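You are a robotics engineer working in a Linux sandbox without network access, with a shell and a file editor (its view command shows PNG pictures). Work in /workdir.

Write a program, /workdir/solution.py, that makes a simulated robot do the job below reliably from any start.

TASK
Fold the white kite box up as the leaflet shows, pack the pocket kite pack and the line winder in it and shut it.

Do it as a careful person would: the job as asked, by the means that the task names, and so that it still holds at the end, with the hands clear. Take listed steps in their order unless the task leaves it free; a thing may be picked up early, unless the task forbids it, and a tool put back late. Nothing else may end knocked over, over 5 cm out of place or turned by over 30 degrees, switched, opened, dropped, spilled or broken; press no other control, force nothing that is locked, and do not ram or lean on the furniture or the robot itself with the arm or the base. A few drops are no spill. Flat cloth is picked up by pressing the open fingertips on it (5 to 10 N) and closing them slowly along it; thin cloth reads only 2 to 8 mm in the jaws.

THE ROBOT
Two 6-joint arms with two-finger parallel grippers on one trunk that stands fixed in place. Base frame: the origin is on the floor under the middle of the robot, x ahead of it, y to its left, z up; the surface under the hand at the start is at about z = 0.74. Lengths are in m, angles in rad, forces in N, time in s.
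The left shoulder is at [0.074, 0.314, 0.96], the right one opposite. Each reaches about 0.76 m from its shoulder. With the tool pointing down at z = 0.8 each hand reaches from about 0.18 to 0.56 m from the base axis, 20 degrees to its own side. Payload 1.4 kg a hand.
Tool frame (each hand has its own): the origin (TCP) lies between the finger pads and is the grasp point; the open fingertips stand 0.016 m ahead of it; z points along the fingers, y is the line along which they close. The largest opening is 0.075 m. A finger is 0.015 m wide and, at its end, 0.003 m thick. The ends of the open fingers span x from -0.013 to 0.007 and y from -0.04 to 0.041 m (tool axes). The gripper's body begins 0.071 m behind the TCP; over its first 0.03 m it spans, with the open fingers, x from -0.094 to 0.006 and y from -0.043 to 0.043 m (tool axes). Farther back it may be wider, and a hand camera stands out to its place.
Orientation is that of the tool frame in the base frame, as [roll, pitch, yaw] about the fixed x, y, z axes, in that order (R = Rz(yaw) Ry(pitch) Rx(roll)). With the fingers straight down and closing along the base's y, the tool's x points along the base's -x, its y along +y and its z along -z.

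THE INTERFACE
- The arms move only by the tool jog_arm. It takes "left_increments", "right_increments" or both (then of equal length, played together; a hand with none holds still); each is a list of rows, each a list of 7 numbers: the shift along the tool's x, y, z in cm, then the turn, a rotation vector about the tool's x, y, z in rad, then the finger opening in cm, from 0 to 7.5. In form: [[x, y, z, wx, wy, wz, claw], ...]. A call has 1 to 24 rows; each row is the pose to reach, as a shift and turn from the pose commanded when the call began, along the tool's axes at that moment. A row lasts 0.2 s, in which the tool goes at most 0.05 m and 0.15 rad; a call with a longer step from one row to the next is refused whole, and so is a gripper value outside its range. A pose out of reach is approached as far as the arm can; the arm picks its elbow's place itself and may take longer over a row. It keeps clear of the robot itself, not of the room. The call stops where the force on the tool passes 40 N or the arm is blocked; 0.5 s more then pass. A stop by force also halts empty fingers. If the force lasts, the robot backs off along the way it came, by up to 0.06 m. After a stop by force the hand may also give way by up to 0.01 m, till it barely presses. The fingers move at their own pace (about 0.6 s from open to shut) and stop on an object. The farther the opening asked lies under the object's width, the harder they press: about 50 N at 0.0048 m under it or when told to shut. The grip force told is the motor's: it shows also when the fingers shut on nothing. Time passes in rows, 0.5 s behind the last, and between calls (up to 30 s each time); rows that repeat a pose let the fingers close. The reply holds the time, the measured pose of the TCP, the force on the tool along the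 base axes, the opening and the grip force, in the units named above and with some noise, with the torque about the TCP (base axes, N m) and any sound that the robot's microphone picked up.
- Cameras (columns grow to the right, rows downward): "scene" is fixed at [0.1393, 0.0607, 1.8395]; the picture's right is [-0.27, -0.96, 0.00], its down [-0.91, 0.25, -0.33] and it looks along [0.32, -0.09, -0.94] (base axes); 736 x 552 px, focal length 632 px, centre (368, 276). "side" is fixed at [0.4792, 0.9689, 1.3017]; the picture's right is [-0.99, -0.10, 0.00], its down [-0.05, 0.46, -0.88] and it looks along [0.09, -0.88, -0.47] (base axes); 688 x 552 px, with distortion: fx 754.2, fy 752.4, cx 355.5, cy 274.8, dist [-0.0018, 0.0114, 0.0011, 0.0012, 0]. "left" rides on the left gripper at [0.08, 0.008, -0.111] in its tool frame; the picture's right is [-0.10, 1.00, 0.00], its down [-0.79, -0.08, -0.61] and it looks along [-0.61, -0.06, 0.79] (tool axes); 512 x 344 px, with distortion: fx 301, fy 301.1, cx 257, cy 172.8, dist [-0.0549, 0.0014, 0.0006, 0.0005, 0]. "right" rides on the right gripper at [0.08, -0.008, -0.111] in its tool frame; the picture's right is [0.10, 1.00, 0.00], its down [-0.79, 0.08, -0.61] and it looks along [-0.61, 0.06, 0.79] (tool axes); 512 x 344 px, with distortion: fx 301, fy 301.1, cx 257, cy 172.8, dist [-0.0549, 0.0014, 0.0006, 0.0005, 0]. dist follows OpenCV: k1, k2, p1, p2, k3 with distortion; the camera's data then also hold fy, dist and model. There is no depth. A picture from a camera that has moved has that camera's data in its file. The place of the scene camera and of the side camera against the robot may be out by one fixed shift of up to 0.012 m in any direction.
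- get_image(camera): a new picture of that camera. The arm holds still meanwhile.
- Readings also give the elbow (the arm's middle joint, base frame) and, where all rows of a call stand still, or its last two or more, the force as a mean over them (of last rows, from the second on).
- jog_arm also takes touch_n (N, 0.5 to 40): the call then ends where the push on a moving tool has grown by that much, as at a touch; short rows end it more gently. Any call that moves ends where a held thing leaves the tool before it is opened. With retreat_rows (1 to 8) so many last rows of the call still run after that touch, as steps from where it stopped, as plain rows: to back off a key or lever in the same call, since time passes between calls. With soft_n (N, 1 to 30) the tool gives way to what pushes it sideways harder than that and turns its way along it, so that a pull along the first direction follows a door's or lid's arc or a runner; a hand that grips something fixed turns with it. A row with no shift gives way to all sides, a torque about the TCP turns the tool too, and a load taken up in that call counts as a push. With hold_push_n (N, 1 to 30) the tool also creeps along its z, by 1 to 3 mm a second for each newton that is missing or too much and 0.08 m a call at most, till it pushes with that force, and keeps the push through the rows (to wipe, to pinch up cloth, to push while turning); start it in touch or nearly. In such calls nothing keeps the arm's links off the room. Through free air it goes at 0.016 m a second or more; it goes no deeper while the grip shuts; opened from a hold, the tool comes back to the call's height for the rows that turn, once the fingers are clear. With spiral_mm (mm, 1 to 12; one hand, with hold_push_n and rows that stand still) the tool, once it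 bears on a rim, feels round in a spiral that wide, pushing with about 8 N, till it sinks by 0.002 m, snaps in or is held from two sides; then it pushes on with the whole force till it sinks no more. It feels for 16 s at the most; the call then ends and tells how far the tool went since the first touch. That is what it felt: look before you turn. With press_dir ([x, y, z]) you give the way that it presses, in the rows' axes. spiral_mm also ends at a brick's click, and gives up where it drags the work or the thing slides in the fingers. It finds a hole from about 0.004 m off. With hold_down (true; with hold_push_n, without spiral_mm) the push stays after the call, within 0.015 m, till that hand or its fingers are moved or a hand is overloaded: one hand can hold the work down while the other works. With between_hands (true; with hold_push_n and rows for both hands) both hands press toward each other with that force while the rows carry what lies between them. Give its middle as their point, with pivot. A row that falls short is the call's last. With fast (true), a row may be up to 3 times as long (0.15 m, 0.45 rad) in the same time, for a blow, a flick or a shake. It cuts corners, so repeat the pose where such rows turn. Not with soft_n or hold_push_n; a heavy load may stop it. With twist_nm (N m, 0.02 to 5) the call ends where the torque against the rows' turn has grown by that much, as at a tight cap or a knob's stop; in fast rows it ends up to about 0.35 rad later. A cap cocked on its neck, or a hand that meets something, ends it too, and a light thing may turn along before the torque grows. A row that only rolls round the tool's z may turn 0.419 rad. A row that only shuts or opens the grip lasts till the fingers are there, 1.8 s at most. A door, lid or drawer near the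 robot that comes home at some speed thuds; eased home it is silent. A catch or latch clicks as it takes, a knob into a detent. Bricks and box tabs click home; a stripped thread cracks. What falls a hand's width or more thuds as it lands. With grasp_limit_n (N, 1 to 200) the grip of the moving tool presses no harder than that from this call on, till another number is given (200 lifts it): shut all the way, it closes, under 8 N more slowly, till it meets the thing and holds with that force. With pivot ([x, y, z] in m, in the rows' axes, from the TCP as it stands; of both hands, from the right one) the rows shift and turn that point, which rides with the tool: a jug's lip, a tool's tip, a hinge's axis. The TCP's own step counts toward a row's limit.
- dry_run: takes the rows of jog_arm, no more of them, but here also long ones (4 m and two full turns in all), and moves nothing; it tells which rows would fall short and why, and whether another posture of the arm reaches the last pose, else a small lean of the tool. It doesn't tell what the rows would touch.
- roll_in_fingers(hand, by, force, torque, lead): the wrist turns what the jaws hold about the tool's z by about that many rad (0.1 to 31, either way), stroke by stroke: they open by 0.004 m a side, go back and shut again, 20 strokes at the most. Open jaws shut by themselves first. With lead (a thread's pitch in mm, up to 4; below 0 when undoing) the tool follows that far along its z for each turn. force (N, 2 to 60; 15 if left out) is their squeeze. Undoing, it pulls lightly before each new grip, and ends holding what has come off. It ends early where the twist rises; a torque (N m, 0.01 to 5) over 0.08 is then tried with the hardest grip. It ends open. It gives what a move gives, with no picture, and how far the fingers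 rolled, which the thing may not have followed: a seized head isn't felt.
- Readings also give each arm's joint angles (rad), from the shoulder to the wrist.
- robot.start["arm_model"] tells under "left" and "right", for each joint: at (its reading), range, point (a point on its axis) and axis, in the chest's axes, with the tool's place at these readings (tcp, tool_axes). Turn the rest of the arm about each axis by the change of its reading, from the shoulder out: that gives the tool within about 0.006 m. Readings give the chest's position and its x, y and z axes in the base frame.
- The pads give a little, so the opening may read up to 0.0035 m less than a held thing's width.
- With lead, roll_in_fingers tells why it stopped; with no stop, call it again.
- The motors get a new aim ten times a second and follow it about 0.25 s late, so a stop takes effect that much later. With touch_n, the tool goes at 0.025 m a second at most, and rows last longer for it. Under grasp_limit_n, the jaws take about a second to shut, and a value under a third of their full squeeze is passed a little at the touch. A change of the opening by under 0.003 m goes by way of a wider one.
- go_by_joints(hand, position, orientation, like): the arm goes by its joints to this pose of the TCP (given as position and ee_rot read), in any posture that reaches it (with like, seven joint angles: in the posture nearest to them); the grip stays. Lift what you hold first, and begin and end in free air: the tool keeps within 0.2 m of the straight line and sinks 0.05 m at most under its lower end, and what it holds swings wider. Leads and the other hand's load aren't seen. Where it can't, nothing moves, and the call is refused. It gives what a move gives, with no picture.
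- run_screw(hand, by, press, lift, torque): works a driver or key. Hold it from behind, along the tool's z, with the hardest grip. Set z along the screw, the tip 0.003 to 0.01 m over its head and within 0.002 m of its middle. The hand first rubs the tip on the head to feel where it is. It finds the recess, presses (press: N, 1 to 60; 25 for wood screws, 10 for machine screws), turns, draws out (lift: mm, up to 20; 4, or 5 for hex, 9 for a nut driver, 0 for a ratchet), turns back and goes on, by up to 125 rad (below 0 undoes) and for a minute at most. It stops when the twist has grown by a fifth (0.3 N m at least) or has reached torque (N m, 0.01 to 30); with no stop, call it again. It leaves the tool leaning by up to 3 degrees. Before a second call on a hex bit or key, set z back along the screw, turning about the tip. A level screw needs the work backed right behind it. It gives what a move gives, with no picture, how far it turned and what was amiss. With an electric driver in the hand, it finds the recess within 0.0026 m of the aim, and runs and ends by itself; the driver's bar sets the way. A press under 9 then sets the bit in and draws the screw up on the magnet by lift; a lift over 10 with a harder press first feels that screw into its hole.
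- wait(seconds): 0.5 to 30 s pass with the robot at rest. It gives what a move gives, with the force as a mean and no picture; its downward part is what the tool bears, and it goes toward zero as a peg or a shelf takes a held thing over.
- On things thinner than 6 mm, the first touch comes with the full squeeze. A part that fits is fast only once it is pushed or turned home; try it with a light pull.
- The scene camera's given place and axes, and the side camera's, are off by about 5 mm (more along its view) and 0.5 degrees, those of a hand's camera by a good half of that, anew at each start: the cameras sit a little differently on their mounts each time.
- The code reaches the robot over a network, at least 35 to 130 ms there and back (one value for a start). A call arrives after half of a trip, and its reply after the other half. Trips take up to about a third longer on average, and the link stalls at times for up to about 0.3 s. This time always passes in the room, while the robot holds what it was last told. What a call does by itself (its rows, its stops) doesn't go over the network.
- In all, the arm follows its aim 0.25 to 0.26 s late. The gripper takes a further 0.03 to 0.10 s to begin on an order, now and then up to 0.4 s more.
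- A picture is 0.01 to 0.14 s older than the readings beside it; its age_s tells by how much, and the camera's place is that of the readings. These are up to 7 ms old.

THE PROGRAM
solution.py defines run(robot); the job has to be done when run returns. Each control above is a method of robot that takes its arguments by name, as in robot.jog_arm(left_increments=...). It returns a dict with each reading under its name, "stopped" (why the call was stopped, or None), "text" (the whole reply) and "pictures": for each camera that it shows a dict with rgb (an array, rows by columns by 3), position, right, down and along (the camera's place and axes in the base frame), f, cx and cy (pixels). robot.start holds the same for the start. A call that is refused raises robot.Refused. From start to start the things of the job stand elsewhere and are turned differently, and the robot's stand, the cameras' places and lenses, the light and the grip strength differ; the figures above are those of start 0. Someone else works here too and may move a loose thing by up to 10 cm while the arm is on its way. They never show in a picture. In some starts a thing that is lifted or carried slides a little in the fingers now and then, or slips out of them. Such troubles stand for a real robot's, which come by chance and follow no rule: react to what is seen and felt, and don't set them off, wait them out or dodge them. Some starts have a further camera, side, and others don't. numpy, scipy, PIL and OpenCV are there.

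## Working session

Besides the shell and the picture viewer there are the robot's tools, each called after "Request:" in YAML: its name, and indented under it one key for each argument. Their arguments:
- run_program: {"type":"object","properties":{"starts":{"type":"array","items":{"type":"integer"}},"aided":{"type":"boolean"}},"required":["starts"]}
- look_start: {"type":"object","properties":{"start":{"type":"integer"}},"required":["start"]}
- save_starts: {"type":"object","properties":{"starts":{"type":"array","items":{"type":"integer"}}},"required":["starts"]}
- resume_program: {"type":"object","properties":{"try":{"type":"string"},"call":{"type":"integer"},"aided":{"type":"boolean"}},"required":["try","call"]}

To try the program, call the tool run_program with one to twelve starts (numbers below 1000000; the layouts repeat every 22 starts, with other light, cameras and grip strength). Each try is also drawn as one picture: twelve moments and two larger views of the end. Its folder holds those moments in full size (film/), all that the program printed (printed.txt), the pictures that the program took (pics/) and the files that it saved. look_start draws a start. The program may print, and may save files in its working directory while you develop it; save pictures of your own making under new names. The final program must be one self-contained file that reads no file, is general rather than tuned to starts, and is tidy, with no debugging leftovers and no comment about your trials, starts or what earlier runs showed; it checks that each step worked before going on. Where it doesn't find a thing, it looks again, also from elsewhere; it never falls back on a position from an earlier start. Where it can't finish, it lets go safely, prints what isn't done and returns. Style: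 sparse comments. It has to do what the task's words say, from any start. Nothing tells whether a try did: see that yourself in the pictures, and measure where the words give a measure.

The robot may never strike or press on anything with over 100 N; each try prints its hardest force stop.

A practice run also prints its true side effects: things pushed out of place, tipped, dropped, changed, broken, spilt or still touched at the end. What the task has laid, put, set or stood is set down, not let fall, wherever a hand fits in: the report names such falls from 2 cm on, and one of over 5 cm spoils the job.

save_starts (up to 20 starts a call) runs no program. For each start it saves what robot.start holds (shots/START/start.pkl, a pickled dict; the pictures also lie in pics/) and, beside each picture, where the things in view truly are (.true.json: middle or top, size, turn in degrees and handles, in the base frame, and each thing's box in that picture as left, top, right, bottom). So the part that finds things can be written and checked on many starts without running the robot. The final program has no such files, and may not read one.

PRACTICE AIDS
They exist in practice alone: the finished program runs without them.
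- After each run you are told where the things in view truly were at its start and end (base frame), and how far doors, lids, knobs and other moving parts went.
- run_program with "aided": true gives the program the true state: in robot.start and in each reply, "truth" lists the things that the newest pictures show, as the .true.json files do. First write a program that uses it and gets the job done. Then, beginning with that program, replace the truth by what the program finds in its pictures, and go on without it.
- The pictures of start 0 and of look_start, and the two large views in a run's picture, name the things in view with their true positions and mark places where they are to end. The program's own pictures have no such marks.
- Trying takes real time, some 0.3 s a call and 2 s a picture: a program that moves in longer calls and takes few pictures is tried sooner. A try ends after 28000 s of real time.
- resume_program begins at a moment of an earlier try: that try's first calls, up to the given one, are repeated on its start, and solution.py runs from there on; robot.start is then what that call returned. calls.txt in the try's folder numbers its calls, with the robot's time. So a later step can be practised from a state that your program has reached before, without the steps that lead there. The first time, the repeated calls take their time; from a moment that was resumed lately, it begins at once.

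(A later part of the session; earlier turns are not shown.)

Request:
run_program:
  starts: [0,5,18,21,1,2,3,4,6,7,8,9]
  aided: true

```text
start 0: the program ran to its end; ended at 1041 s after 505 calls; force stops 0; side effects: none; picture: runs/071_start0/film.png
truly, at the start (base frame, m): white kite box middle [0.506, 0.1, 0.741], turned 160.0 degrees; pocket kite pack middle [0.525, 0.366, 0.749], turned 16.0 degrees; white kite box inside top [0.505, 0.096, 0.743], turned 160.0 degrees; line winder middle [0.544, -0.248, 0.748], turned 11.0 degrees; white kite box tuck flap middle [0.42, -0.136, 0.741], turned to -0.0 degrees (shut 90.0, open 0.0); white kite box right front ear middle [0.428, 0.219, 0.741], turned to -0.0 degrees (shut 90.0, open 0.0); white kite box right inner wall middle [0.33, 0.165, 0.741], turned to 0.0 degrees (shut 90.0, open 0.0)
truly, at the end (base frame, m): white kite box middle [0.446, 0.079, 0.741], turned 147.0 degrees; pocket kite pack middle [0.525, 0.366, 0.749], turned 16.0 degrees; white kite box inside top [0.444, 0.076, 0.743], turned 147.0 degrees; line winder middle [0.501, -0.378, 0.748], turned 10.0 degrees; white kite box right front ear middle [0.385, 0.196, 0.769], turned to -10.0 degrees (shut 90.0, open 0.0); white kite box right lid wing middle [0.31, 0.06, 0.851], turned to 0.1 degrees (shut 90.0, open 0.0); white kite box tuck flap middle [0.384, -0.015, 0.928], turned to 0.5 degrees (shut 90.0, open 0.0); white kite box left lid wing middle [0.483, -0.053, 0.851], turned to 0.1 degrees (shut 90.0, open 0.0); white kite box front wall middle [0.479, 0.13, 0.77], turned to 81.3 degrees (shut 90.0, open 0.0); white kite box right outer wall middle [0.343, 0.146, 0.742], turned to 0.0 degrees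 (shut 90.0, open 0.0); white kite box right wall top middle [0.315, 0.164, 0.742], turned to 0.0 degrees (shut 90.0, open 0.0); white kite box right inner wall middle [0.288, 0.182, 0.742], turned to -0.0 degrees (shut 90.0, open 0.0); white kite box lid middle [0.397, 0.004, 0.85], turned to 1.2 degrees (shut 90.0, open 0.0); white kite box right back ear middle [0.314, 0.087, 0.768], turned to 0.1 degrees (shut 90.0, open 0.0); white kite box back wall middle [0.41, 0.024, 0.77], turned to 72.4 degrees (shut 90.0, open 0.0); white kite box left back ear middle [0.506, -0.038, 0.768], turned to 0.1 degrees (shut 90.0, open 0.0)
truly, parts that move: white kite box tuck flap turns from 90 (shut) to 0 (open) degrees: -0 at the start, -0 to 1.1 on the way, 0.5 at the end; white kite box right front ear turns from 90 (shut) to 0 (open) degrees: -0 at the start, -29.9 to 0.2 on the way, -10 at the end; white kite box right inner wall turns from 90 (shut) to 0 (open) degrees: 0 at the start, 0 to 0 on the way, -0 at the end; white kite box front wall turns from 90 (shut) to 0 (open) degrees: 0 at the start, 0 to 149.2 on the way, 81.3 at the end; white kite box right outer wall turns from 90 (shut) to 0 (open) degrees: -0 at the start, -0 to 2.1 on the way, 0 at the end; white kite box right wall top turns from 90 (shut) to 0 (open) degrees: -0 at the start, -0 to -0 on the way, 0 at the end; white kite box left front ear turns from 90 (shut) to 0 (open) degrees: -0 at the start, -29.9 to -0 on the way, -10.5 at the end; white kite box right back ear turns from 90 (shut) to 0 (open) degrees: 0 at the start, 0 to 0.2 on the way, 0.1 at the end

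start 5: the program ran to its end; ended at 1079 s after 544 calls; force stops 1, the hardest at 40 N; side effects: none; picture: runs/071_start5/film.png
truly, at the start (base frame, m): white kite box middle [0.469, -0.062, 0.741], turned 14.0 degrees; pocket kite pack middle [0.368, 0.363, 0.749], turned -12.0 degrees; white kite box inside top [0.468, -0.059, 0.743], turned 14.0 degrees; line winder middle [0.439, -0.333, 0.748], turned -47.0 degrees; white kite box left lid wing middle [0.326, 0.078, 0.741], turned to 0.0 degrees (shut 90.0, open 0.0); white kite box tuck flap middle [0.407, 0.181, 0.741], turned to -0.0 degrees (shut 90.0, open 0.0); white kite box lid middle [0.427, 0.103, 0.741], turned to -0.0 degrees (shut 90.0, open 0.0); white kite box left back ear middle [0.337, -0.008, 0.741], turned to 0.0 degrees (shut 90.0, open 0.0); white kite box left inner wall middle [0.286, -0.108, 0.741], turned to 0.0 degrees (shut 90.0, open 0.0); white kite box left wall top middle [0.318, -0.101, 0.741], turned to 0.0 degrees (shut 90.0, open 0.0); white kite box left outer wall middle [0.35, -0.092, 0.741], turned to -0.0 degrees (shut 90.0, open 0.0); white kite box left front ear middle [0.378, -0.173, 0.741], turned to -0.0 degrees (shut 90.0, open 0.0); white kite box back wall middle [0.448, 0.021, 0.741], turned to -0.0 degrees (shut 90.0, open 0.0); white kite box right lid wing middle [0.527, 0.129, 0.741], turned to 0.0 degrees (shut 90.0, open 0.0); white kite box front wall middle [0.49, -0.146, 0.741], turned to 0.0 degrees (shut 90.0, open 0.0); white kite box right back ear middle [0.56, 0.048, 0.741], turned to 0.0 degrees (shut 90.0, open 0.0)
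truly, at the end (base frame, m): white kite box middle [0.44, 0.086, 0.741], turned 146.0 degrees; pocket kite pack middle [0.368, 0.363, 0.749], turned -12.0 degrees; white kite box inside top [0.438, 0.083, 0.743], turned 146.0 degrees; line winder middle [0.429, -0.382, 0.748], turned -48.0 degrees; white kite box right front ear middle [0.38, 0.202, 0.769], turned to -8.9 degrees (shut 90.0, open 0.0); white kite box right lid wing middle [0.303, 0.069, 0.851], turned to 0.1 degrees (shut 90.0, open 0.0); white kite box tuck flap middle [0.377, -0.007, 0.928], turned to 0.2 degrees (shut 90.0, open 0.0); white kite box front wall middle [0.473, 0.135, 0.771], turned to 84.8 degrees (shut 90.0, open 0.0); white kite box left lid wing middle [0.476, -0.046, 0.851], turned to 0.1 degrees (shut 90.0, open 0.0); white kite box right outer wall middle [0.338, 0.155, 0.742], turned to 0.0 degrees (shut 90.0, open 0.0); white kite box right wall top middle [0.31, 0.173, 0.742], turned to -0.1 degrees (shut 90.0, open 0.0); white kite box lid middle [0.39, 0.011, 0.85], turned to 1.2 degrees (shut 90.0, open 0.0); white kite box right inner wall middle [0.284, 0.191, 0.742], turned to 0.1 degrees (shut 90.0, open 0.0); white kite box right back ear middle [0.308, 0.096, 0.768], turned to 0.1 degrees (shut 90.0, open 0.0); white kite box back wall middle [0.403, 0.032, 0.77], turned to 72.3 degrees (shut 90.0, open 0.0); white kite box left back ear middle [0.499, -0.032, 0.768], turned to 0.2 degrees (shut 90.0, open 0.0)
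truly, parts that move: white kite box left lid wing turns from 90 (shut) to 0 (open) degrees: 0 at the start, 0 to 0.1 on the way, 0.1 at the end; white kite box tuck flap turns from 90 (shut) to 0 (open) degrees: -0 at the start, -0 to 0.7 on the way, 0.2 at the end; white kite box lid turns from 90 (shut) to 0 (open) degrees: -0 at the start, -0.8 to 6.1 on the way, 1.2 at the end; white kite box left back ear turns from 90 (shut) to 0 (open) degrees: 0 at the start, 0 to 0.3 on the way, 0.2 at the end; white kite box left inner wall turns from 90 (shut) to 0 (open) degrees: 0 at the start, 0 to 0.2 on the way, 0 at the end; white kite box left wall top turns from 90 (shut) to 0 (open) degrees: 0 at the start, -0.2 to 0 on the way, -0.1 at the end; white kite box left outer wall turns from 90 (shut) to 0 (open) degrees: -0 at the start, -0.1 to 2.8 on the way, 0 at the end; white kite box left front ear turns from 90 (shut) to 0 (open) degrees: -0 at the start, -28.9 to 0.3 on the way, -10.6 at the end

start 18: the program ran to its end; ended at 1076 s after 530 calls; force stops 0; side effects: none; picture: runs/071_start18/film.png
truly, at the start (base frame, m): white kite box middle [0.372, 0.039, 0.741], turned -79.0 degrees; pocket kite pack middle [0.34, 0.377, 0.749], turned -138.0 degrees; white kite box inside top [0.376, 0.04, 0.743], turned -79.0 degrees; line winder middle [0.373, -0.349, 0.748], turned 50.0 degrees; white kite box left wall top middle [0.343, 0.192, 0.741], turned to 0.0 degrees (shut 90.0, open 0.0); white kite box left outer wall middle [0.349, 0.16, 0.741], turned to -0.0 degrees (shut 90.0, open 0.0); white kite box left inner wall middle [0.337, 0.224, 0.741], turned to 0.0 degrees (shut 90.0, open 0.0); white kite box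 right front ear middle [0.31, -0.089, 0.741], turned to -0.0 degrees (shut 90.0, open 0.0); white kite box left back ear middle [0.434, 0.168, 0.741], turned to 0.0 degrees (shut 90.0, open 0.0); white kite box right wall top middle [0.401, -0.114, 0.741], turned to 0.0 degrees (shut 90.0, open 0.0); white kite box right inner wall middle [0.407, -0.146, 0.741], turned to 0.0 degrees (shut 90.0, open 0.0); white kite box left front ear middle [0.267, 0.136, 0.741], turned to -0.0 degrees (shut 90.0, open 0.0); white kite box right outer wall middle [0.395, -0.082, 0.741], turned to -0.0 degrees (shut 90.0, open 0.0); white kite box front wall middle [0.288, 0.023, 0.741], turned to 0.0 degrees (shut 90.0, open 0.0); white kite box back wall middle [0.456, 0.055, 0.741], turned to -0.0 degrees (shut 90.0, open 0.0); white kite box left lid wing middle [0.521, 0.173, 0.741], turned to 0.0 degrees (shut 90.0, open 0.0)
truly, at the end (base frame, m): white kite box middle [0.449, 0.086, 0.741], turned 146.0 degrees; pocket kite pack middle [0.34, 0.377, 0.749], turned -138.0 degrees; white kite box inside top [0.447, 0.083, 0.743], turned 146.0 degrees; line winder middle [0.373, -0.349, 0.748], turned 50.0 degrees; white kite box right front ear middle [0.39, 0.202, 0.769], turned to -10.8 degrees (shut 90.0, open 0.0); white kite box right lid wing middle [0.311, 0.067, 0.85], turned to 0.2 degrees (shut 90.0, open 0.0); white kite box tuck flap middle [0.384, -0.011, 0.927], turned to 0.7 degrees (shut 90.0, open 0.0); white kite box left lid wing middle [0.483, -0.049, 0.85], turned to 0.2 degrees (shut 90.0, open 0.0); white kite box front wall middle [0.482, 0.135, 0.771], turned to 85.6 degrees (shut 90.0, open 0.0); white kite box right outer wall middle [0.347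, 0.155, 0.742], turned to 0.0 degrees (shut 90.0, open 0.0); white kite box right wall top middle [0.32, 0.173, 0.742], turned to 0.0 degrees (shut 90.0, open 0.0); white kite box right inner wall middle [0.293, 0.191, 0.742], turned to -0.1 degrees (shut 90.0, open 0.0); white kite box right back ear middle [0.317, 0.096, 0.768], turned to 0.3 degrees (shut 90.0, open 0.0); white kite box lid middle [0.397, 0.009, 0.85], turned to 1.2 degrees (shut 90.0, open 0.0); white kite box back wall middle [0.412, 0.031, 0.77], turned to 71.0 degrees (shut 90.0, open 0.0); white kite box left back ear middle [0.507, -0.033, 0.768], turned to 0.1 degrees (shut 90.0, open 0.0)
truly, parts that move: white kite box left wall top turns from 90 (shut) to 0 (open) degrees: 0 at the start, -0.1 to 0 on the way, -0 at the end; white kite box left outer wall turns from 90 (shut) to 0 (open) degrees: -0 at the start, -0.1 to 2.8 on the way, 0 at the end; white kite box left inner wall turns from 90 (shut) to 0 (open) degrees: 0 at the start, 0 to 0.2 on the way, -0 at the end; white kite box right front ear turns from 90 (shut) to 0 (open) degrees: -0 at the start, -30.7 to 0.3 on the way, -10.8 at the end; white kite box left back ear turns from 90 (shut) to 0 (open) degrees: 0 at the start, -0.4 to 0.2 on the way, 0.1 at the end; white kite box right wall top turns from 90 (shut) to 0 (open) degrees: 0 at the start, 0 to 0.3 on the way, 0 at the end; white kite box right inner wall turns from 90 (shut) to 0 (open) degrees: 0 at the start, -0.1 to 0 on the way, -0.1 at the end; white kite box left front ear turns from 90 (shut) to 0 (open) degrees: -0 at the start, -30.7 to 0.2 on the way, -11.8 at the end

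start 21: the program ran to its end; ended at 1133 s after 548 calls; force stops 1, the hardest at 40 N; side effects: none; picture: runs/071_start21/film.png
truly, at the start (base frame, m): white kite box middle [0.518, 0.019, 0.741], turned 36.0 degrees; pocket kite pack middle [0.522, 0.489, 0.749], turned 27.0 degrees; white kite box inside top [0.516, 0.023, 0.743], turned 36.0 degrees; line winder middle [0.644, -0.304, 0.748], turned 152.0 degrees; white kite box tuck flap middle [0.37, 0.222, 0.741], turned to -0.0 degrees (shut 90.0, open 0.0); white kite box lid middle [0.418, 0.157, 0.741], turned to -0.0 degrees (shut 90.0, open 0.0); white kite box left lid wing middle [0.334, 0.097, 0.741], turned to 0.0 degrees (shut 90.0, open 0.0); white kite box right lid wing middle [0.501, 0.219, 0.741], turned to 0.0 degrees (shut 90.0, open 0.0); white kite box back wall middle [0.468, 0.089, 0.741], turned to -0.0 degrees (shut 90.0, open 0.0); white kite box left back ear middle [0.376, 0.02, 0.741], turned to 0.0 degrees (shut 90.0, open 0.0); white kite box right back ear middle [0.561, 0.156, 0.741], turned to 0.0 degrees (shut 90.0, open 0.0); white kite box left outer wall middle [0.419, -0.053, 0.741], turned to -0.0 degrees (shut 90.0, open 0.0); white kite box left wall top middle [0.393, -0.072, 0.741], turned to 0.0 degrees (shut 90.0, open 0.0); white kite box left inner wall middle [0.366, -0.091, 0.741], turned to 0.0 degrees (shut 90.0, open 0.0); white kite box right outer wall middle [0.618, 0.092, 0.741], turned to -0.0 degrees (shut 90.0, open 0.0); white kite box right wall top middle [0.644, 0.111, 0.741], turned to 0.0 degrees (shut 90.0, open 0.0)
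truly, at the end (base frame, m): white kite box middle [0.434, 0.085, 0.741], turned 146.0 degrees; pocket kite pack middle [0.477, 0.464, 0.749], turned 28.0 degrees; white kite box inside top [0.432, 0.082, 0.743], turned 146.0 degrees; line winder middle [0.493, -0.378, 0.748], turned 151.0 degrees; white kite box right front ear middle [0.374, 0.202, 0.769], turned to -10.4 degrees (shut 90.0, open 0.0); white kite box right lid wing middle [0.298, 0.067, 0.851], turned to 0.0 degrees (shut 90.0, open 0.0); white kite box tuck flap middle [0.372, -0.009, 0.928], turned to 0.3 degrees (shut 90.0, open 0.0); white kite box front wall middle [0.467, 0.135, 0.771], turned to 84.1 degrees (shut 90.0, open 0.0); white kite box left lid wing middle [0.47, -0.048, 0.851], turned to 0.1 degrees (shut 90.0, open 0.0); white kite box right outer wall middle [0.332, 0.153, 0.742], turned to 0.2 degrees (shut 90.0, open 0.0); white kite box right wall top middle [0.304, 0.172, 0.742], turned to -0.1 degrees (shut 90.0, open 0.0); white kite box lid middle [0.384, 0.01, 0.85], turned to 1.2 degrees (shut 90.0, open 0.0); white kite box right inner wall middle [0.278, 0.189, 0.742], turned to 0.0 degrees (shut 90.0, open 0.0); white kite box right back ear middle [0.303, 0.095, 0.768], turned to 0.1 degrees (shut 90.0, open 0.0); white kite box back wall middle [0.398, 0.031, 0.77], turned to 72.2 degrees (shut 90.0, open 0.0); white kite box left back ear middle [0.494, -0.033, 0.768], turned to 0.0 degrees (shut 90.0, open 0.0)
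truly, parts that move: white kite box tuck flap turns from 90 (shut) to 0 (open) degrees: -0 at the start, -0 to 1 on the way, 0.3 at the end; white kite box lid turns from 90 (shut) to 0 (open) degrees: -0 at the start, -0.9 to 6.7 on the way, 1.2 at the end; white kite box left lid wing turns from 90 (shut) to 0 (open) degrees: 0 at the start, 0 to 0.1 on the way, 0.1 at the end; white kite box right lid wing turns from 90 (shut) to 0 (open) degrees: 0 at the start, 0 to 0.1 on the way, 0 at the end; white kite box back wall turns from 90 (shut) to 0 (open) degrees: -0 at the start, -0.1 to 127.3 on the way, 72.2 at the end; white kite box left back ear turns from 90 (shut) to 0 (open) degrees: 0 at the start, -0.5 to 0.3 on the way, 0 at the end; white kite box right back ear turns from 90 (shut) to 0 (open) degrees: 0 at the start, 0 to 0.1 on the way, 0.1 at the end; white kite box left outer wall turns from 90 (shut) to 0 (open) degrees: -0 at the start, -0 to 4.1 on the way, 0 at the end

start 1: the program ran to its end; ended at 1090 s after 528 calls; force stops 0; side effects: none; picture: runs/071_start1/film.png
truly, at the start (base frame, m): white kite box middle [0.491, 0.003, 0.741], turned 115.0 degrees; pocket kite pack middle [0.455, 0.335, 0.749], turned 33.0 degrees; white kite box inside top [0.487, 0.001, 0.743], turned 115.0 degrees; line winder middle [0.341, -0.37, 0.748], turned -158.0 degrees; white kite box lid middle [0.336, -0.068, 0.741], turned to -0.0 degrees (shut 90.0, open 0.0); white kite box tuck flap middle [0.262, -0.101, 0.741], turned to -0.0 degrees (shut 90.0, open 0.0); white kite box left lid wing middle [0.378, -0.162, 0.741], turned to 0.0 degrees (shut 90.0, open 0.0); white kite box right back ear middle [0.366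, 0.072, 0.741], turned to 0.0 degrees (shut 90.0, open 0.0); white kite box right lid wing middle [0.292, 0.026, 0.741], turned to 0.0 degrees (shut 90.0, open 0.0); white kite box back wall middle [0.412, -0.033, 0.741], turned to -0.0 degrees (shut 90.0, open 0.0); white kite box right wall top middle [0.426, 0.145, 0.741], turned to 0.0 degrees (shut 90.0, open 0.0); white kite box right inner wall middle [0.412, 0.174, 0.741], turned to 0.0 degrees (shut 90.0, open 0.0); white kite box right outer wall middle [0.44, 0.115, 0.741], turned to -0.0 degrees (shut 90.0, open 0.0); white kite box left back ear middle [0.462, -0.137, 0.741], turned to 0.0 degrees (shut 90.0, open 0.0); white kite box right front ear middle [0.52, 0.143, 0.741], turned to -0.0 degrees (shut 90.0, open 0.0); white kite box left outer wall middle [0.542, -0.109, 0.741], turned to -0.0 degrees (shut 90.0, open 0.0)
truly, at the end (base frame, m): white kite box middle [0.429, 0.092, 0.741], turned 146.0 degrees; pocket kite pack middle [0.452, 0.423, 0.749], turned 27.0 degrees; white kite box inside top [0.427, 0.088, 0.743], turned 146.0 degrees; line winder middle [0.341, -0.37, 0.748], turned -158.0 degrees; white kite box right front ear middle [0.37, 0.208, 0.769], turned to -10.0 degrees (shut 90.0, open 0.0); white kite box right lid wing middle [0.293, 0.075, 0.851], turned to 0.2 degrees (shut 90.0, open 0.0); white kite box front wall middle [0.462, 0.141, 0.771], turned to 84.6 degrees (shut 90.0, open 0.0); white kite box tuck flap middle [0.367, -0.001, 0.928], turned to 0.6 degrees (shut 90.0, open 0.0); white kite box left lid wing middle [0.465, -0.041, 0.851], turned to 0.1 degrees (shut 90.0, open 0.0); white kite box right outer wall middle [0.327, 0.16, 0.742], turned to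 0.1 degrees (shut 90.0, open 0.0); white kite box lid middle [0.379, 0.017, 0.851], turned to 1.2 degrees (shut 90.0, open 0.0); white kite box right wall top middle [0.3, 0.179, 0.742], turned to -0.0 degrees (shut 90.0, open 0.0); white kite box right back ear middle [0.298, 0.102, 0.768], turned to 0.2 degrees (shut 90.0, open 0.0); white kite box right inner wall middle [0.273, 0.197, 0.742], turned to -0.0 degrees (shut 90.0, open 0.0); white kite box back wall middle [0.393, 0.037, 0.77], turned to 72.6 degrees (shut 90.0, open 0.0); white kite box left back ear middle [0.488, -0.026, 0.768], turned to 0.1 degrees (shut 90.0, open 0.0)
truly, parts that move: white kite box lid turns from 90 (shut) to 0 (open) degrees: -0 at the start, -0.2 to 6.6 on the way, 1.2 at the end; white kite box tuck flap turns from 90 (shut) to 0 (open) degrees: -0 at the start, -0 to 0.9 on the way, 0.6 at the end; white kite box left lid wing turns from 90 (shut) to 0 (open) degrees: 0 at the start, 0 to 0.2 on the way, 0.1 at the end; white kite box right back ear turns from 90 (shut) to 0 (open) degrees: 0 at the start, 0 to 0.2 on the way, 0.2 at the end; white kite box right lid wing turns from 90 (shut) to 0 (open) degrees: 0 at the start, 0 to 0.3 on the way, 0.2 at the end; white kite box back wall turns from 90 (shut) to 0 (open) degrees: -0 at the start, -0.1 to 128.2 on the way, 72.6 at the end; white kite box right wall top turns from 90 (shut) to 0 (open) degrees: 0 at the start, 0 to 0 on the way, -0 at the end; white kite box right inner wall turns from 90 (shut) to 0 (open) degrees: 0 at the start, 0 to 0 on the way, -0 at the end

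start 2: the program ran to its end; ended at 1007 s after 502 calls; force stops 0; side effects: none; picture: runs/071_start2/film.png
truly, at the start (base frame, m): white kite box middle [0.501, 0.173, 0.741], turned -176.0 degrees; pocket kite pack middle [0.381, 0.382, 0.749], turned -129.0 degrees; white kite box inside top [0.502, 0.169, 0.743], turned -176.0 degrees; line winder middle [0.36, -0.264, 0.748], turned -124.0 degrees; white kite box right front ear middle [0.381, 0.249, 0.741], turned to -0.0 degrees (shut 90.0, open 0.0); white kite box right lid wing middle [0.411, -0.005, 0.741], turned to 0.0 degrees (shut 90.0, open 0.0); white kite box right back ear middle [0.393, 0.08, 0.741], turned to 0.0 degrees (shut 90.0, open 0.0); white kite box right wall top middle [0.346, 0.162, 0.741], turned to 0.0 degrees (shut 90.0, open 0.0); white kite box right inner wall middle [0.314, 0.159, 0.741], turned to 0.0 degrees (shut 90.0, open 0.0); white kite box right outer wall middle [0.379, 0.164, 0.741], turned to -0.0 degrees (shut 90.0, open 0.0); white kite box front wall middle [0.495, 0.259, 0.741], turned to 0.0 degrees (shut 90.0, open 0.0); white kite box tuck flap middle [0.52, -0.077, 0.741], turned to -0.0 degrees (shut 90.0, open 0.0); white kite box lid middle [0.514, 0.003, 0.741], turned to -0.0 degrees (shut 90.0, open 0.0); white kite box back wall middle [0.508, 0.087, 0.741], turned to -0.0 degrees (shut 90.0, open 0.0); white kite box left front ear middle [0.61, 0.266, 0.741], turned to -0.0 degrees (shut 90.0, open 0.0); white kite box left outer wall middle [0.624, 0.182, 0.741], turned to -0.0 degrees (shut 90.0, open 0.0)
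truly, at the end (base frame, m): white kite box middle [0.449, 0.08, 0.741], turned 146.0 degrees; pocket kite pack middle [0.381, 0.382, 0.749], turned -129.0 degrees; white kite box inside top [0.447, 0.077, 0.743], turned 146.0 degrees; line winder middle [0.374, -0.383, 0.748], turned -124.0 degrees; white kite box right front ear middle [0.39, 0.197, 0.769], turned to -11.5 degrees (shut 90.0, open 0.0); white kite box right lid wing middle [0.311, 0.062, 0.851], turned to 0.2 degrees (shut 90.0, open 0.0); white kite box tuck flap middle [0.384, -0.016, 0.927], turned to 0.6 degrees (shut 90.0, open 0.0); white kite box left lid wing middle [0.484, -0.054, 0.851], turned to 0.1 degrees (shut 90.0, open 0.0); white kite box front wall middle [0.482, 0.13, 0.771], turned to 83.9 degrees (shut 90.0, open 0.0); white kite box right outer wall middle [0.347, 0.149, 0.742], turned to 0.0 degrees (shut 90.0, open 0.0); white kite box right wall top middle [0.319, 0.167, 0.742], turned to -0.0 degrees (shut 90.0, open 0.0); white kite box right inner wall middle [0.293, 0.185, 0.742], turned to -0.0 degrees (shut 90.0, open 0.0); white kite box lid middle [0.398, 0.004, 0.85], turned to 1.2 degrees (shut 90.0, open 0.0); white kite box right back ear middle [0.317, 0.09, 0.768], turned to 0.2 degrees (shut 90.0, open 0.0); white kite box back wall middle [0.412, 0.025, 0.77], turned to 71.4 degrees (shut 90.0, open 0.0); white kite box left back ear middle [0.508, -0.038, 0.768], turned to 0.1 degrees (shut 90.0, open 0.0)
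truly, parts that move: white kite box right front ear turns from 90 (shut) to 0 (open) degrees: -0 at the start, -28 to 0.3 on the way, -11.5 at the end; white kite box right lid wing turns from 90 (shut) to 0 (open) degrees: 0 at the start, 0 to 0.2 on the way, 0.2 at the end; white kite box right back ear turns from 90 (shut) to 0 (open) degrees: 0 at the start, 0 to 0.3 on the way, 0.2 at the end; white kite box right wall top turns from 90 (shut) to 0 (open) degrees: 0 at the start, 0 to 0 on the way, -0 at the end; white kite box right inner wall turns from 90 (shut) to 0 (open) degrees: 0 at the start, 0 to 0 on the way, -0 at the end; white kite box right outer wall turns from 90 (shut) to 0 (open) degrees: -0 at the start, -0 to 2.1 on the way, 0 at the end; white kite box front wall turns from 90 (shut) to 0 (open) degrees: 0 at the start, 0 to 148.6 on the way, 83.9 at the end; white kite box tuck flap turns from 90 (shut) to 0 (open) degrees: -0 at the start, -0 to 0.9 on the way, 0.6 at the end

start 3: the program ran to its end; ended at 1044 s after 512 calls; force stops 0; side effects: none; picture: runs/071_start3/film.png
truly, at the start (base frame, m): white kite box middle [0.471, -0.064, 0.741], turned -148.0 degrees; pocket kite pack middle [0.539, 0.297, 0.749], turned -88.0 degrees; white kite box inside top [0.473, -0.068, 0.743], turned -148.0 degrees; line winder middle [0.6, -0.403, 0.748], turned -120.0 degrees; white kite box right lid wing middle [0.476, -0.265, 0.741], turned to 0.0 degrees (shut 90.0, open 0.0); white kite box right inner wall middle [0.312, -0.165, 0.741], turned to 0.0 degrees (shut 90.0, open 0.0); white kite box right back ear middle [0.42, -0.197, 0.741], turned to 0.0 degrees (shut 90.0, open 0.0); white kite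 box right wall top middle [0.34, -0.148, 0.741], turned to 0.0 degrees (shut 90.0, open 0.0)
truly, at the end (base frame, m): white kite box middle [0.435, 0.09, 0.741], turned 146.0 degrees; pocket kite pack middle [0.492, 0.375, 0.749], turned -87.0 degrees; white kite box inside top [0.433, 0.087, 0.743], turned 146.0 degrees; line winder middle [0.495, -0.393, 0.748], turned -121.0 degrees; white kite box right front ear middle [0.375, 0.206, 0.769], turned to -10.1 degrees (shut 90.0, open 0.0); white kite box right lid wing middle [0.299, 0.072, 0.851], turned to 0.1 degrees (shut 90.0, open 0.0); white kite box front wall middle [0.468, 0.139, 0.771], turned to 84.9 degrees (shut 90.0, open 0.0); white kite box tuck flap middle [0.373, -0.004, 0.928], turned to 0.3 degrees (shut 90.0, open 0.0); white kite box left lid wing middle [0.471, -0.043, 0.851], turned to 0.2 degrees (shut 90.0, open 0.0); white kite box right outer wall middle [0.333, 0.158, 0.742], turned to 0.0 degrees (shut 90.0, open 0.0); white kite box lid middle [0.385, 0.015, 0.85], turned to 1.2 degrees (shut 90.0, open 0.0); white kite box right wall top middle [0.306, 0.177, 0.742], turned to -0.0 degrees (shut 90.0, open 0.0); white kite box right inner wall middle [0.279, 0.195, 0.742], turned to -0.0 degrees (shut 90.0, open 0.0); white kite box right back ear middle [0.304, 0.1, 0.768], turned to 0.1 degrees (shut 90.0, open 0.0); white kite box back wall middle [0.399, 0.036, 0.77], turned to 72.1 degrees (shut 90.0, open 0.0); white kite box left back ear middle [0.495, -0.028, 0.768], turned to 0.2 degrees (shut 90.0, open 0.0)
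truly, parts that move: white kite box right lid wing turns from 90 (shut) to 0 (open) degrees: 0 at the start, 0 to 0.1 on the way, 0.1 at the end; white kite box right inner wall turns from 90 (shut) to 0 (open) degrees: 0 at the start, 0 to 0 on the way, -0 at the end; white kite box right back ear turns from 90 (shut) to 0 (open) degrees: 0 at the start, 0 to 0.1 on the way, 0.1 at the end; white kite box right wall top turns from 90 (shut) to 0 (open) degrees: 0 at the start, 0 to 0 on the way, -0 at the end; white kite box front wall turns from 90 (shut) to 0 (open) degrees: 0 at the start, 0 to 148.7 on the way, 84.9 at the end; white kite box left front ear turns from 90 (shut) to 0 (open) degrees: -0 at the start, -28.4 to 0.3 on the way, -10.2 at the end; white kite box left outer wall turns from 90 (shut) to 0 (open) degrees: -0 at the start, -0 to 2.8 on the way, 0 at the end; white kite box left wall top turns from 90 (shut) to 0 (open) degrees: 0 at the start, 0 to 0 on the way, -0 at the end

start 4: the program ran to its end; ended at 1078 s after 533 calls; force stops 0; side effects: none; picture: runs/071_start4/film.png
truly, at the start (base frame, m): white kite box middle [0.513, 0.078, 0.741], turned 20.0 degrees; pocket kite pack middle [0.412, 0.502, 0.749], turned 44.0 degrees; white kite box inside top [0.511, 0.081, 0.743], turned 20.0 degrees; line winder middle [0.557, -0.159, 0.748], turned 125.0 degrees; white kite box left lid wing middle [0.356, 0.203, 0.741], turned to 0.0 degrees (shut 90.0, open 0.0); white kite box left back ear middle [0.376, 0.117, 0.741], turned to 0.0 degrees (shut 90.0, open 0.0); white kite box lid middle [0.454, 0.238, 0.741], turned to -0.0 degrees (shut 90.0, open 0.0); white kite box tuck flap middle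 [0.426, 0.313, 0.741], turned to -0.0 degrees (shut 90.0, open 0.0); white kite box back wall middle [0.483, 0.158, 0.741], turned to -0.0 degrees (shut 90.0, open 0.0); white kite box left outer wall middle [0.397, 0.035, 0.741], turned to -0.0 degrees (shut 90.0, open 0.0); white kite box left wall top middle [0.366, 0.024, 0.741], turned to 0.0 degrees (shut 90.0, open 0.0); white kite box left inner wall middle [0.336, 0.013, 0.741], turned to 0.0 degrees (shut 90.0, open 0.0); white kite box right lid wing middle [0.551, 0.274, 0.741], turned to 0.0 degrees (shut 90.0, open 0.0); white kite box right back ear middle [0.591, 0.197, 0.741], turned to 0.0 degrees (shut 90.0, open 0.0); white kite box left front ear middle [0.434, -0.042, 0.741], turned to -0.0 degrees (shut 90.0, open 0.0); white kite box front wall middle [0.542, -0.003, 0.741], turned to 0.0 degrees (shut 90.0, open 0.0)
truly, at the end (base frame, m): white kite box middle [0.434, 0.085, 0.741], turned 145.0 degrees; pocket kite pack middle [0.412, 0.502, 0.749], turned 44.0 degrees; white kite box inside top [0.431, 0.081, 0.743], turned 145.0 degrees; line winder middle [0.497, -0.38, 0.748], turned 124.0 degrees; white kite box right front ear middle [0.376, 0.202, 0.769], turned to -10.8 degrees (shut 90.0, open 0.0); white kite box right lid wing middle [0.297, 0.069, 0.851], turned to 0.0 degrees (shut 90.0, open 0.0); white kite box tuck flap middle [0.369, -0.008, 0.928], turned to 0.3 degrees (shut 90.0, open 0.0); white kite box front wall middle [0.467, 0.133, 0.771], turned to 85.9 degrees (shut 90.0, open 0.0); white kite box left lid wing middle [0.467, -0.049, 0.851], turned to 0.1 degrees (shut 90.0, open 0.0); white kite box right outer wall middle [0.333, 0.155, 0.742], turned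 to 0.0 degrees (shut 90.0, open 0.0); white kite box right wall top middle [0.306, 0.173, 0.742], turned to 0.2 degrees (shut 90.0, open 0.0); white kite box lid middle [0.382, 0.01, 0.85], turned to 1.2 degrees (shut 90.0, open 0.0); white kite box right inner wall middle [0.279, 0.192, 0.742], turned to 0.1 degrees (shut 90.0, open 0.0); white kite box right back ear middle [0.302, 0.097, 0.768], turned to 0.2 degrees (shut 90.0, open 0.0); white kite box back wall middle [0.396, 0.031, 0.77], turned to 72.2 degrees (shut 90.0, open 0.0); white kite box left back ear middle [0.491, -0.034, 0.768], turned to 0.1 degrees (shut 90.0, open 0.0)
truly, parts that move: white kite box left lid wing turns from 90 (shut) to 0 (open) degrees: 0 at the start, 0 to 0.2 on the way, 0.1 at the end; white kite box left back ear turns from 90 (shut) to 0 (open) degrees: 0 at the start, -0.3 to 0.1 on the way, 0.1 at the end; white kite box lid turns from 90 (shut) to 0 (open) degrees: -0 at the start, -1 to 6.4 on the way, 1.2 at the end; white kite box tuck flap turns from 90 (shut) to 0 (open) degrees: -0 at the start, -0 to 1 on the way, 0.3 at the end; white kite box back wall turns from 90 (shut) to 0 (open) degrees: -0 at the start, -0.1 to 127.4 on the way, 72.2 at the end; white kite box left outer wall turns from 90 (shut) to 0 (open) degrees: -0 at the start, -0 to 3 on the way, 0 at the end; white kite box left wall top turns from 90 (shut) to 0 (open) degrees: 0 at the start, -0.1 to 0.3 on the way, -0 at the end; white kite box left inner wall turns from 90 (shut) to 0 (open) degrees: 0 at the start, 0 to 0.1 on the way, 0 at the end

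start 6: the program ran to its end; ended at 1072 s after 525 calls; force stops 0; side effects: none; picture: runs/071_start6/film.png
truly, at the start (base frame, m): white kite box middle [0.448, -0.01, 0.741], turned -98.0 degrees; pocket kite pack middle [0.464, 0.352, 0.749], turned 8.0 degrees; white kite box inside top [0.452, -0.01, 0.743], turned -98.0 degrees; line winder middle [0.512, -0.401, 0.748], turned -127.0 degrees; white kite box right front ear middle [0.348, -0.111, 0.741], turned to -0.0 degrees (shut 90.0, open 0.0); white kite box right wall top middle [0.426, -0.164, 0.741], turned to 0.0 degrees (shut 90.0, open 0.0); white kite box right inner wall middle [0.421, -0.196, 0.741], turned to 0.0 degrees (shut 90.0, open 0.0); white kite box right outer wall middle [0.43, -0.132, 0.741], turned to -0.0 degrees (shut 90.0, open 0.0); white kite box front wall middle [0.363, 0.002, 0.741], turned to 0.0 degrees (shut 90.0, open 0.0); white kite box right back ear middle [0.515, -0.136, 0.741], turned to 0.0 degrees (shut 90.0, open 0.0); white kite box back wall middle [0.533, -0.022, 0.741], turned to -0.0 degrees (shut 90.0, open 0.0); white kite box left front ear middle [0.38, 0.116, 0.741], turned to -0.0 degrees (shut 90.0, open 0.0); white kite box right lid wing middle [0.603, -0.137, 0.741], turned to 0.0 degrees (shut 90.0, open 0.0); white kite box left outer wall middle [0.465, 0.112, 0.741], turned to -0.0 degrees (shut 90.0, open 0.0); white kite box lid middle [0.617, -0.034, 0.741], turned to -0.0 degrees (shut 90.0, open 0.0); white kite box left inner wall middle [0.475, 0.176, 0.741], turned to 0.0 degrees (shut 90.0, open 0.0)
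truly, at the end (base frame, m): white kite box middle [0.441, 0.085, 0.741], turned 146.0 degrees; pocket kite pack middle [0.464, 0.352, 0.749], turned 8.0 degrees; white kite box inside top [0.439, 0.081, 0.743], turned 146.0 degrees; line winder middle [0.512, -0.401, 0.748], turned -127.0 degrees; white kite box right front ear middle [0.383, 0.201, 0.769], turned to -10.7 degrees (shut 90.0, open 0.0); white kite box right lid wing middle [0.305, 0.069, 0.851], turned to 0.1 degrees (shut 90.0, open 0.0); white kite box tuck flap middle [0.379, -0.008, 0.928], turned to 0.3 degrees (shut 90.0, open 0.0); white kite box front wall middle [0.475, 0.133, 0.771], turned to 85.4 degrees (shut 90.0, open 0.0); white kite box left lid wing middle [0.477, -0.048, 0.851], turned to 0.3 degrees (shut 90.0, open 0.0); white kite box right outer wall middle [0.34, 0.154, 0.742], turned to 0.1 degrees (shut 90.0, open 0.0); white kite box right wall top middle [0.313, 0.172, 0.742], turned to -0.0 degrees (shut 90.0, open 0.0); white kite box right inner wall middle [0.286, 0.191, 0.742], turned to -0.0 degrees (shut 90.0, open 0.0); white kite box lid middle [0.391, 0.011, 0.851], turned to 1.3 degrees (shut 90.0, open 0.0); white kite box right back ear middle [0.31, 0.096, 0.768], turned to 0.2 degrees (shut 90.0, open 0.0); white kite box back wall middle [0.405, 0.031, 0.77], turned to 72.7 degrees (shut 90.0, open 0.0); white kite box left back ear middle [0.5, -0.034, 0.768], turned to 0.1 degrees (shut 90.0, open 0.0)
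truly, parts that move: white kite box right front ear turns from 90 (shut) to 0 (open) degrees: -0 at the start, -29.5 to 0.3 on the way, -10.7 at the end; white kite box right wall top turns from 90 (shut) to 0 (open) degrees: 0 at the start, 0 to 0 on the way, -0 at the end; white kite box right inner wall turns from 90 (shut) to 0 (open) degrees: 0 at the start, 0 to 0 on the way, -0 at the end; white kite box right outer wall turns from 90 (shut) to 0 (open) degrees: -0 at the start, -0 to 2.6 on the way, 0.1 at the end; white kite box front wall turns from 90 (shut) to 0 (open) degrees: 0 at the start, 0 to 149 on the way, 85.4 at the end; white kite box right back ear turns from 90 (shut) to 0 (open) degrees: 0 at the start, 0 to 0.3 on the way, 0.2 at the end; white kite box back wall turns from 90 (shut) to 0 (open) degrees: -0 at the start, -0 to 127.9 on the way, 72.7 at the end; white kite box left front ear turns from 90 (shut) to 0 (open) degrees: -0 at the start, -29.5 to 0.3 on the way, -10.7 at the end

start 7: the program ran to its end; ended at 1139 s after 554 calls; force stops 0; side effects: none; picture: runs/071_start7/film.png
truly, at the start (base frame, m): white kite box middle [0.418, 0.08, 0.741], turned -43.0 degrees; pocket kite pack middle [0.583, 0.446, 0.749], turned 68.0 degrees; white kite box inside top [0.421, 0.083, 0.743], turned -43.0 degrees; line winder middle [0.431, -0.178, 0.748], turned -129.0 degrees; white kite box front wall middle [0.36, 0.017, 0.741], turned to 0.0 degrees (shut 90.0, open 0.0); white kite box left front ear middle [0.277, 0.096, 0.741], turned to -0.0 degrees (shut 90.0, open 0.0); white kite box right front ear middle [0.445, -0.06, 0.741], turned to -0.0 degrees (shut 90.0, open 0.0); white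 kite box left outer wall middle [0.328, 0.164, 0.741], turned to -0.0 degrees (shut 90.0, open 0.0); white kite box right outer wall middle [0.508, -0.004, 0.741], turned to -0.0 degrees (shut 90.0, open 0.0); white kite box left wall top middle [0.304, 0.186, 0.741], turned to -0.0 degrees (shut 90.0, open 0.0); white kite box right wall top middle [0.532, -0.026, 0.741], turned to 0.0 degrees (shut 90.0, open 0.0); white kite box left inner wall middle [0.281, 0.208, 0.741], turned to 0.0 degrees (shut 90.0, open 0.0); white kite box right inner wall middle [0.556, -0.048, 0.741], turned to 0.0 degrees (shut 90.0, open 0.0); white kite box back wall middle [0.477, 0.143, 0.741], turned to -0.0 degrees (shut 90.0, open 0.0); white kite box left back ear middle [0.392, 0.22, 0.741], turned to 0.0 degrees (shut 90.0, open 0.0); white kite box right back ear middle [0.56, 0.064, 0.741], turned to 0.0 degrees (shut 90.0, open 0.0)
truly, at the end (base frame, m): white kite box middle [0.442, 0.09, 0.741], turned 146.0 degrees; pocket kite pack middle [0.487, 0.434, 0.749], turned 69.0 degrees; white kite box inside top [0.44, 0.086, 0.743], turned 146.0 degrees; line winder middle [0.436, -0.377, 0.748], turned -129.0 degrees; white kite box right front ear middle [0.382, 0.206, 0.769], turned to -10.2 degrees (shut 90.0, open 0.0); white kite box right lid wing middle [0.305, 0.071, 0.851], turned to 0.1 degrees (shut 90.0, open 0.0); white kite box tuck flap middle [0.378, -0.006, 0.927], turned to 0.1 degrees (shut 90.0, open 0.0); white kite box front wall middle [0.475, 0.139, 0.771], turned to 84.1 degrees (shut 90.0, open 0.0); white kite box left lid wing middle [0.478, -0.044, 0.851], turned to 0.2 degrees (shut 90.0, open 0.0); white kite box right outer wall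 middle [0.34, 0.158, 0.742], turned to 0.0 degrees (shut 90.0, open 0.0); white kite box right wall top middle [0.312, 0.176, 0.742], turned to -0.0 degrees (shut 90.0, open 0.0); white kite box lid middle [0.392, 0.014, 0.85], turned to 1.2 degrees (shut 90.0, open 0.0); white kite box right inner wall middle [0.285, 0.194, 0.742], turned to 0.0 degrees (shut 90.0, open 0.0); white kite box right back ear middle [0.31, 0.099, 0.768], turned to 0.1 degrees (shut 90.0, open 0.0); white kite box back wall middle [0.406, 0.035, 0.77], turned to 71.6 degrees (shut 90.0, open 0.0); white kite box left back ear middle [0.502, -0.028, 0.768], turned to 0.0 degrees (shut 90.0, open 0.0)
truly, parts that move: white kite box front wall turns from 90 (shut) to 0 (open) degrees: 0 at the start, 0 to 149.5 on the way, 84.1 at the end; white kite box left front ear turns from 90 (shut) to 0 (open) degrees: -0 at the start, -31.2 to 0.2 on the way, -10.9 at the end; white kite box right front ear turns from 90 (shut) to 0 (open) degrees: -0 at the start, -31.2 to 0.1 on the way, -10.2 at the end; white kite box left outer wall turns from 90 (shut) to 0 (open) degrees: -0 at the start, -0.1 to 2.8 on the way, 0 at the end; white kite box right outer wall turns from 90 (shut) to 0 (open) degrees: -0 at the start, -0 to 2.4 on the way, 0 at the end; white kite box left wall top turns from 90 (shut) to 0 (open) degrees: -0 at the start, -0.1 to 0.3 on the way, -0.1 at the end; white kite box right wall top turns from 90 (shut) to 0 (open) degrees: 0 at the start, -0.2 to 0 on the way, -0 at the end; white kite box left inner wall turns from 90 (shut) to 0 (open) degrees: 0 at the start, 0 to 0.2 on the way, 0 at the end

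start 8: the program ran to its end; ended at 1027 s after 509 calls; force stops 0; side effects: none; picture: runs/071_start8/film.png
truly, at the start (base frame, m): white kite box middle [0.46, -0.092, 0.741], turned -180.0 degrees; pocket kite pack middle [0.373, 0.3, 0.749], turned 114.0 degrees; white kite box inside top [0.46, -0.096, 0.743], turned -180.0 degrees; line winder middle [0.396, -0.495, 0.748], turned -19.0 degrees; white kite box right lid wing middle [0.358, -0.264, 0.741], turned to 0.0 degrees (shut 90.0, open 0.0); white kite box right back ear middle [0.346, -0.178, 0.741], turned to 0.0 degrees (shut 90.0, open 0.0); white kite box right front ear middle [0.345, -0.008, 0.741], turned to -0.0 degrees (shut 90.0, open 0.0); white kite box right inner wall middle [0.272, -0.093, 0.741], turned to -0.0 degrees (shut 90.0, open 0.0); white kite box right wall top middle [0.304, -0.093, 0.741], turned to -0.0 degrees (shut 90.0, open 0.0); white kite box lid middle [0.461, -0.263, 0.741], turned to -0.0 degrees (shut 90.0, open 0.0); white kite box right outer wall middle [0.337, -0.093, 0.741], turned to -0.0 degrees (shut 90.0, open 0.0); white kite box back wall middle [0.461, -0.178, 0.741], turned to -0.0 degrees (shut 90.0, open 0.0); white kite box tuck flap middle [0.462, -0.343, 0.741], turned to -0.0 degrees (shut 90.0, open 0.0); white kite box front wall middle [0.459, -0.006, 0.741], turned to 0.0 degrees (shut 90.0, open 0.0); white kite box left lid wing middle [0.565, -0.263, 0.741], turned to 0.0 degrees (shut 90.0, open 0.0); white kite box left back ear middle [0.576, -0.176, 0.741], turned to 0.0 degrees (shut 90.0, open 0.0)
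truly, at the end (base frame, m): white kite box middle [0.433, 0.085, 0.741], turned 146.0 degrees; pocket kite pack middle [0.382, 0.379, 0.749], turned 115.0 degrees; white kite box inside top [0.431, 0.082, 0.743], turned 146.0 degrees; line winder middle [0.396, -0.495, 0.748], turned -19.0 degrees; white kite box right front ear middle [0.373, 0.202, 0.769], turned to -10.0 degrees (shut 90.0, open 0.0); white kite box right lid wing middle [0.297, 0.068, 0.851], turned to 0.1 degrees (shut 90.0, open 0.0); white kite box tuck flap middle [0.371, -0.008, 0.928], turned to 0.1 degrees (shut 90.0, open 0.0); white kite box left lid wing middle [0.469, -0.047, 0.851], turned to 0.2 degrees (shut 90.0, open 0.0); white kite box front wall middle [0.466, 0.135, 0.771], turned to 83.2 degrees (shut 90.0, open 0.0); white kite box right outer wall middle [0.331, 0.154, 0.742], turned to 0.1 degrees (shut 90.0, open 0.0); white kite box right wall top middle [0.303, 0.172, 0.742], turned to -0.0 degrees (shut 90.0, open 0.0); white kite box lid middle [0.383, 0.011, 0.851], turned to 1.2 degrees (shut 90.0, open 0.0); white kite box right inner wall middle [0.276, 0.19, 0.742], turned to -0.0 degrees (shut 90.0, open 0.0); white kite box right back ear middle [0.301, 0.095, 0.768], turned to 0.1 degrees (shut 90.0, open 0.0); white kite box back wall middle [0.397, 0.031, 0.77], turned to 72.6 degrees (shut 90.0, open 0.0); white kite box left back ear middle [0.492, -0.033, 0.768], turned to 0.1 degrees (shut 90.0, open 0.0)
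truly, parts that move: white kite box right lid wing turns from 90 (shut) to 0 (open) degrees: 0 at the start, 0 to 0.2 on the way, 0.1 at the end; white kite box right back ear turns from 90 (shut) to 0 (open) degrees: 0 at the start, 0 to 0.1 on the way, 0.1 at the end; white kite box right front ear turns from 90 (shut) to 0 (open) degrees: -0 at the start, -28.6 to 0.2 on the way, -10 at the end; white kite box right inner wall turns from 90 (shut) to 0 (open) degrees: -0 at the start, -0 to -0 on the way, -0 at the end; white kite box right wall top turns from 90 (shut) to 0 (open) degrees: -0 at the start, -0 to -0 on the way, -0 at the end; white kite box lid turns from 90 (shut) to 0 (open) degrees: -0 at the start, -0.9 to 5.9 on the way, 1.2 at the end; white kite box right outer wall turns from 90 (shut) to 0 (open) degrees: -0 at the start, -0 to 2.7 on the way, 0.1 at the end; white kite box back wall turns from 90 (shut) to 0 (open) degrees: -0 at the start, -0 to 128.3 on the way, 72.6 at the end

start 9: the program ran to its end; ended at 1061 s after 522 calls; force stops 0; side effects: none; picture: runs/071_start9/film.png
truly, at the start (base frame, m): white kite box middle [0.503, 0.064, 0.741], turned 177.0 degrees; pocket kite pack middle [0.536, 0.404, 0.749], turned -58.0 degrees; white kite box inside top [0.503, 0.06, 0.743], turned 177.0 degrees; line winder middle [0.378, -0.269, 0.748], turned -20.0 degrees; white kite box right lid wing middle [0.392, -0.102, 0.741], turned to 0.0 degrees (shut 90.0, open 0.0); white kite box right back ear middle [0.385, -0.015, 0.741], turned to 0.0 degrees (shut 90.0, open 0.0); white kite box right inner wall middle [0.315, 0.073, 0.741], turned to 0.0 degrees (shut 90.0, open 0.0); white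 kite box right wall top middle [0.348, 0.071, 0.741], turned to 0.0 degrees (shut 90.0, open 0.0); white kite box right outer wall middle [0.38, 0.07, 0.741], turned to -0.0 degrees (shut 90.0, open 0.0); white kite box lid middle [0.495, -0.106, 0.741], turned to -0.0 degrees (shut 90.0, open 0.0); white kite box back wall middle [0.499, -0.022, 0.741], turned to -0.0 degrees (shut 90.0, open 0.0); white kite box tuck flap middle [0.492, -0.187, 0.741], turned to -0.0 degrees (shut 90.0, open 0.0); white kite box right front ear middle [0.393, 0.154, 0.741], turned to -0.0 degrees (shut 90.0, open 0.0); white kite box front wall middle [0.507, 0.15, 0.741], turned to 0.0 degrees (shut 90.0, open 0.0); white kite box left lid wing middle [0.599, -0.112, 0.741], turned to 0.0 degrees (shut 90.0, open 0.0); white kite box left back ear middle [0.614, -0.026, 0.741], turned to 0.0 degrees (shut 90.0, open 0.0)
truly, at the end (base frame, m): white kite box middle [0.443, 0.088, 0.741], turned 147.0 degrees; pocket kite pack middle [0.496, 0.394, 0.749], turned -58.0 degrees; white kite box inside top [0.441, 0.085, 0.743], turned 147.0 degrees; line winder middle [0.39, -0.379, 0.748], turned -20.0 degrees; white kite box right front ear middle [0.382, 0.204, 0.769], turned to -9.7 degrees (shut 90.0, open 0.0); white kite box right lid wing middle [0.307, 0.07, 0.851], turned to 0.1 degrees (shut 90.0, open 0.0); white kite box tuck flap middle [0.382, -0.005, 0.928], turned to 0.5 degrees (shut 90.0, open 0.0); white kite box front wall middle [0.476, 0.138, 0.771], turned to 84.2 degrees (shut 90.0, open 0.0); white kite box left lid wing middle [0.481, -0.044, 0.851], turned to 0.1 degrees (shut 90.0, open 0.0); white kite box right outer wall middle [0.34, 0.156, 0.742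], turned to 0.1 degrees (shut 90.0, open 0.0); white kite box right wall top middle [0.313, 0.174, 0.742], turned to -0.0 degrees (shut 90.0, open 0.0); white kite box lid middle [0.394, 0.013, 0.851], turned to 1.2 degrees (shut 90.0, open 0.0); white kite box right inner wall middle [0.286, 0.191, 0.742], turned to -0.0 degrees (shut 90.0, open 0.0); white kite box right back ear middle [0.311, 0.097, 0.768], turned to 0.1 degrees (shut 90.0, open 0.0); white kite box back wall middle [0.407, 0.034, 0.77], turned to 72.5 degrees (shut 90.0, open 0.0); white kite box left back ear middle [0.504, -0.029, 0.768], turned to 0.1 degrees (shut 90.0, open 0.0)
truly, parts that move: white kite box right lid wing turns from 90 (shut) to 0 (open) degrees: 0 at the start, 0 to 0.1 on the way, 0.1 at the end; white kite box right back ear turns from 90 (shut) to 0 (open) degrees: 0 at the start, 0 to 0.1 on the way, 0.1 at the end; white kite box right inner wall turns from 90 (shut) to 0 (open) degrees: 0 at the start, 0 to 0 on the way, -0 at the end; white kite box right wall top turns from 90 (shut) to 0 (open) degrees: 0 at the start, 0 to 0 on the way, -0 at the end; white kite box right outer wall turns from 90 (shut) to 0 (open) degrees: -0 at the start, -0 to 2.4 on the way, 0.1 at the end; white kite box lid turns from 90 (shut) to 0 (open) degrees: -0 at the start, -0.7 to 6.9 on the way, 1.2 at the end; white kite box back wall turns from 90 (shut) to 0 (open) degrees: -0 at the start, -0.3 to 128 on the way, 72.5 at the end; white kite box tuck flap turns from 90 (shut) to 0 (open) degrees: -0 at the start, -0 to 1 on the way, 0.5 at the end
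```

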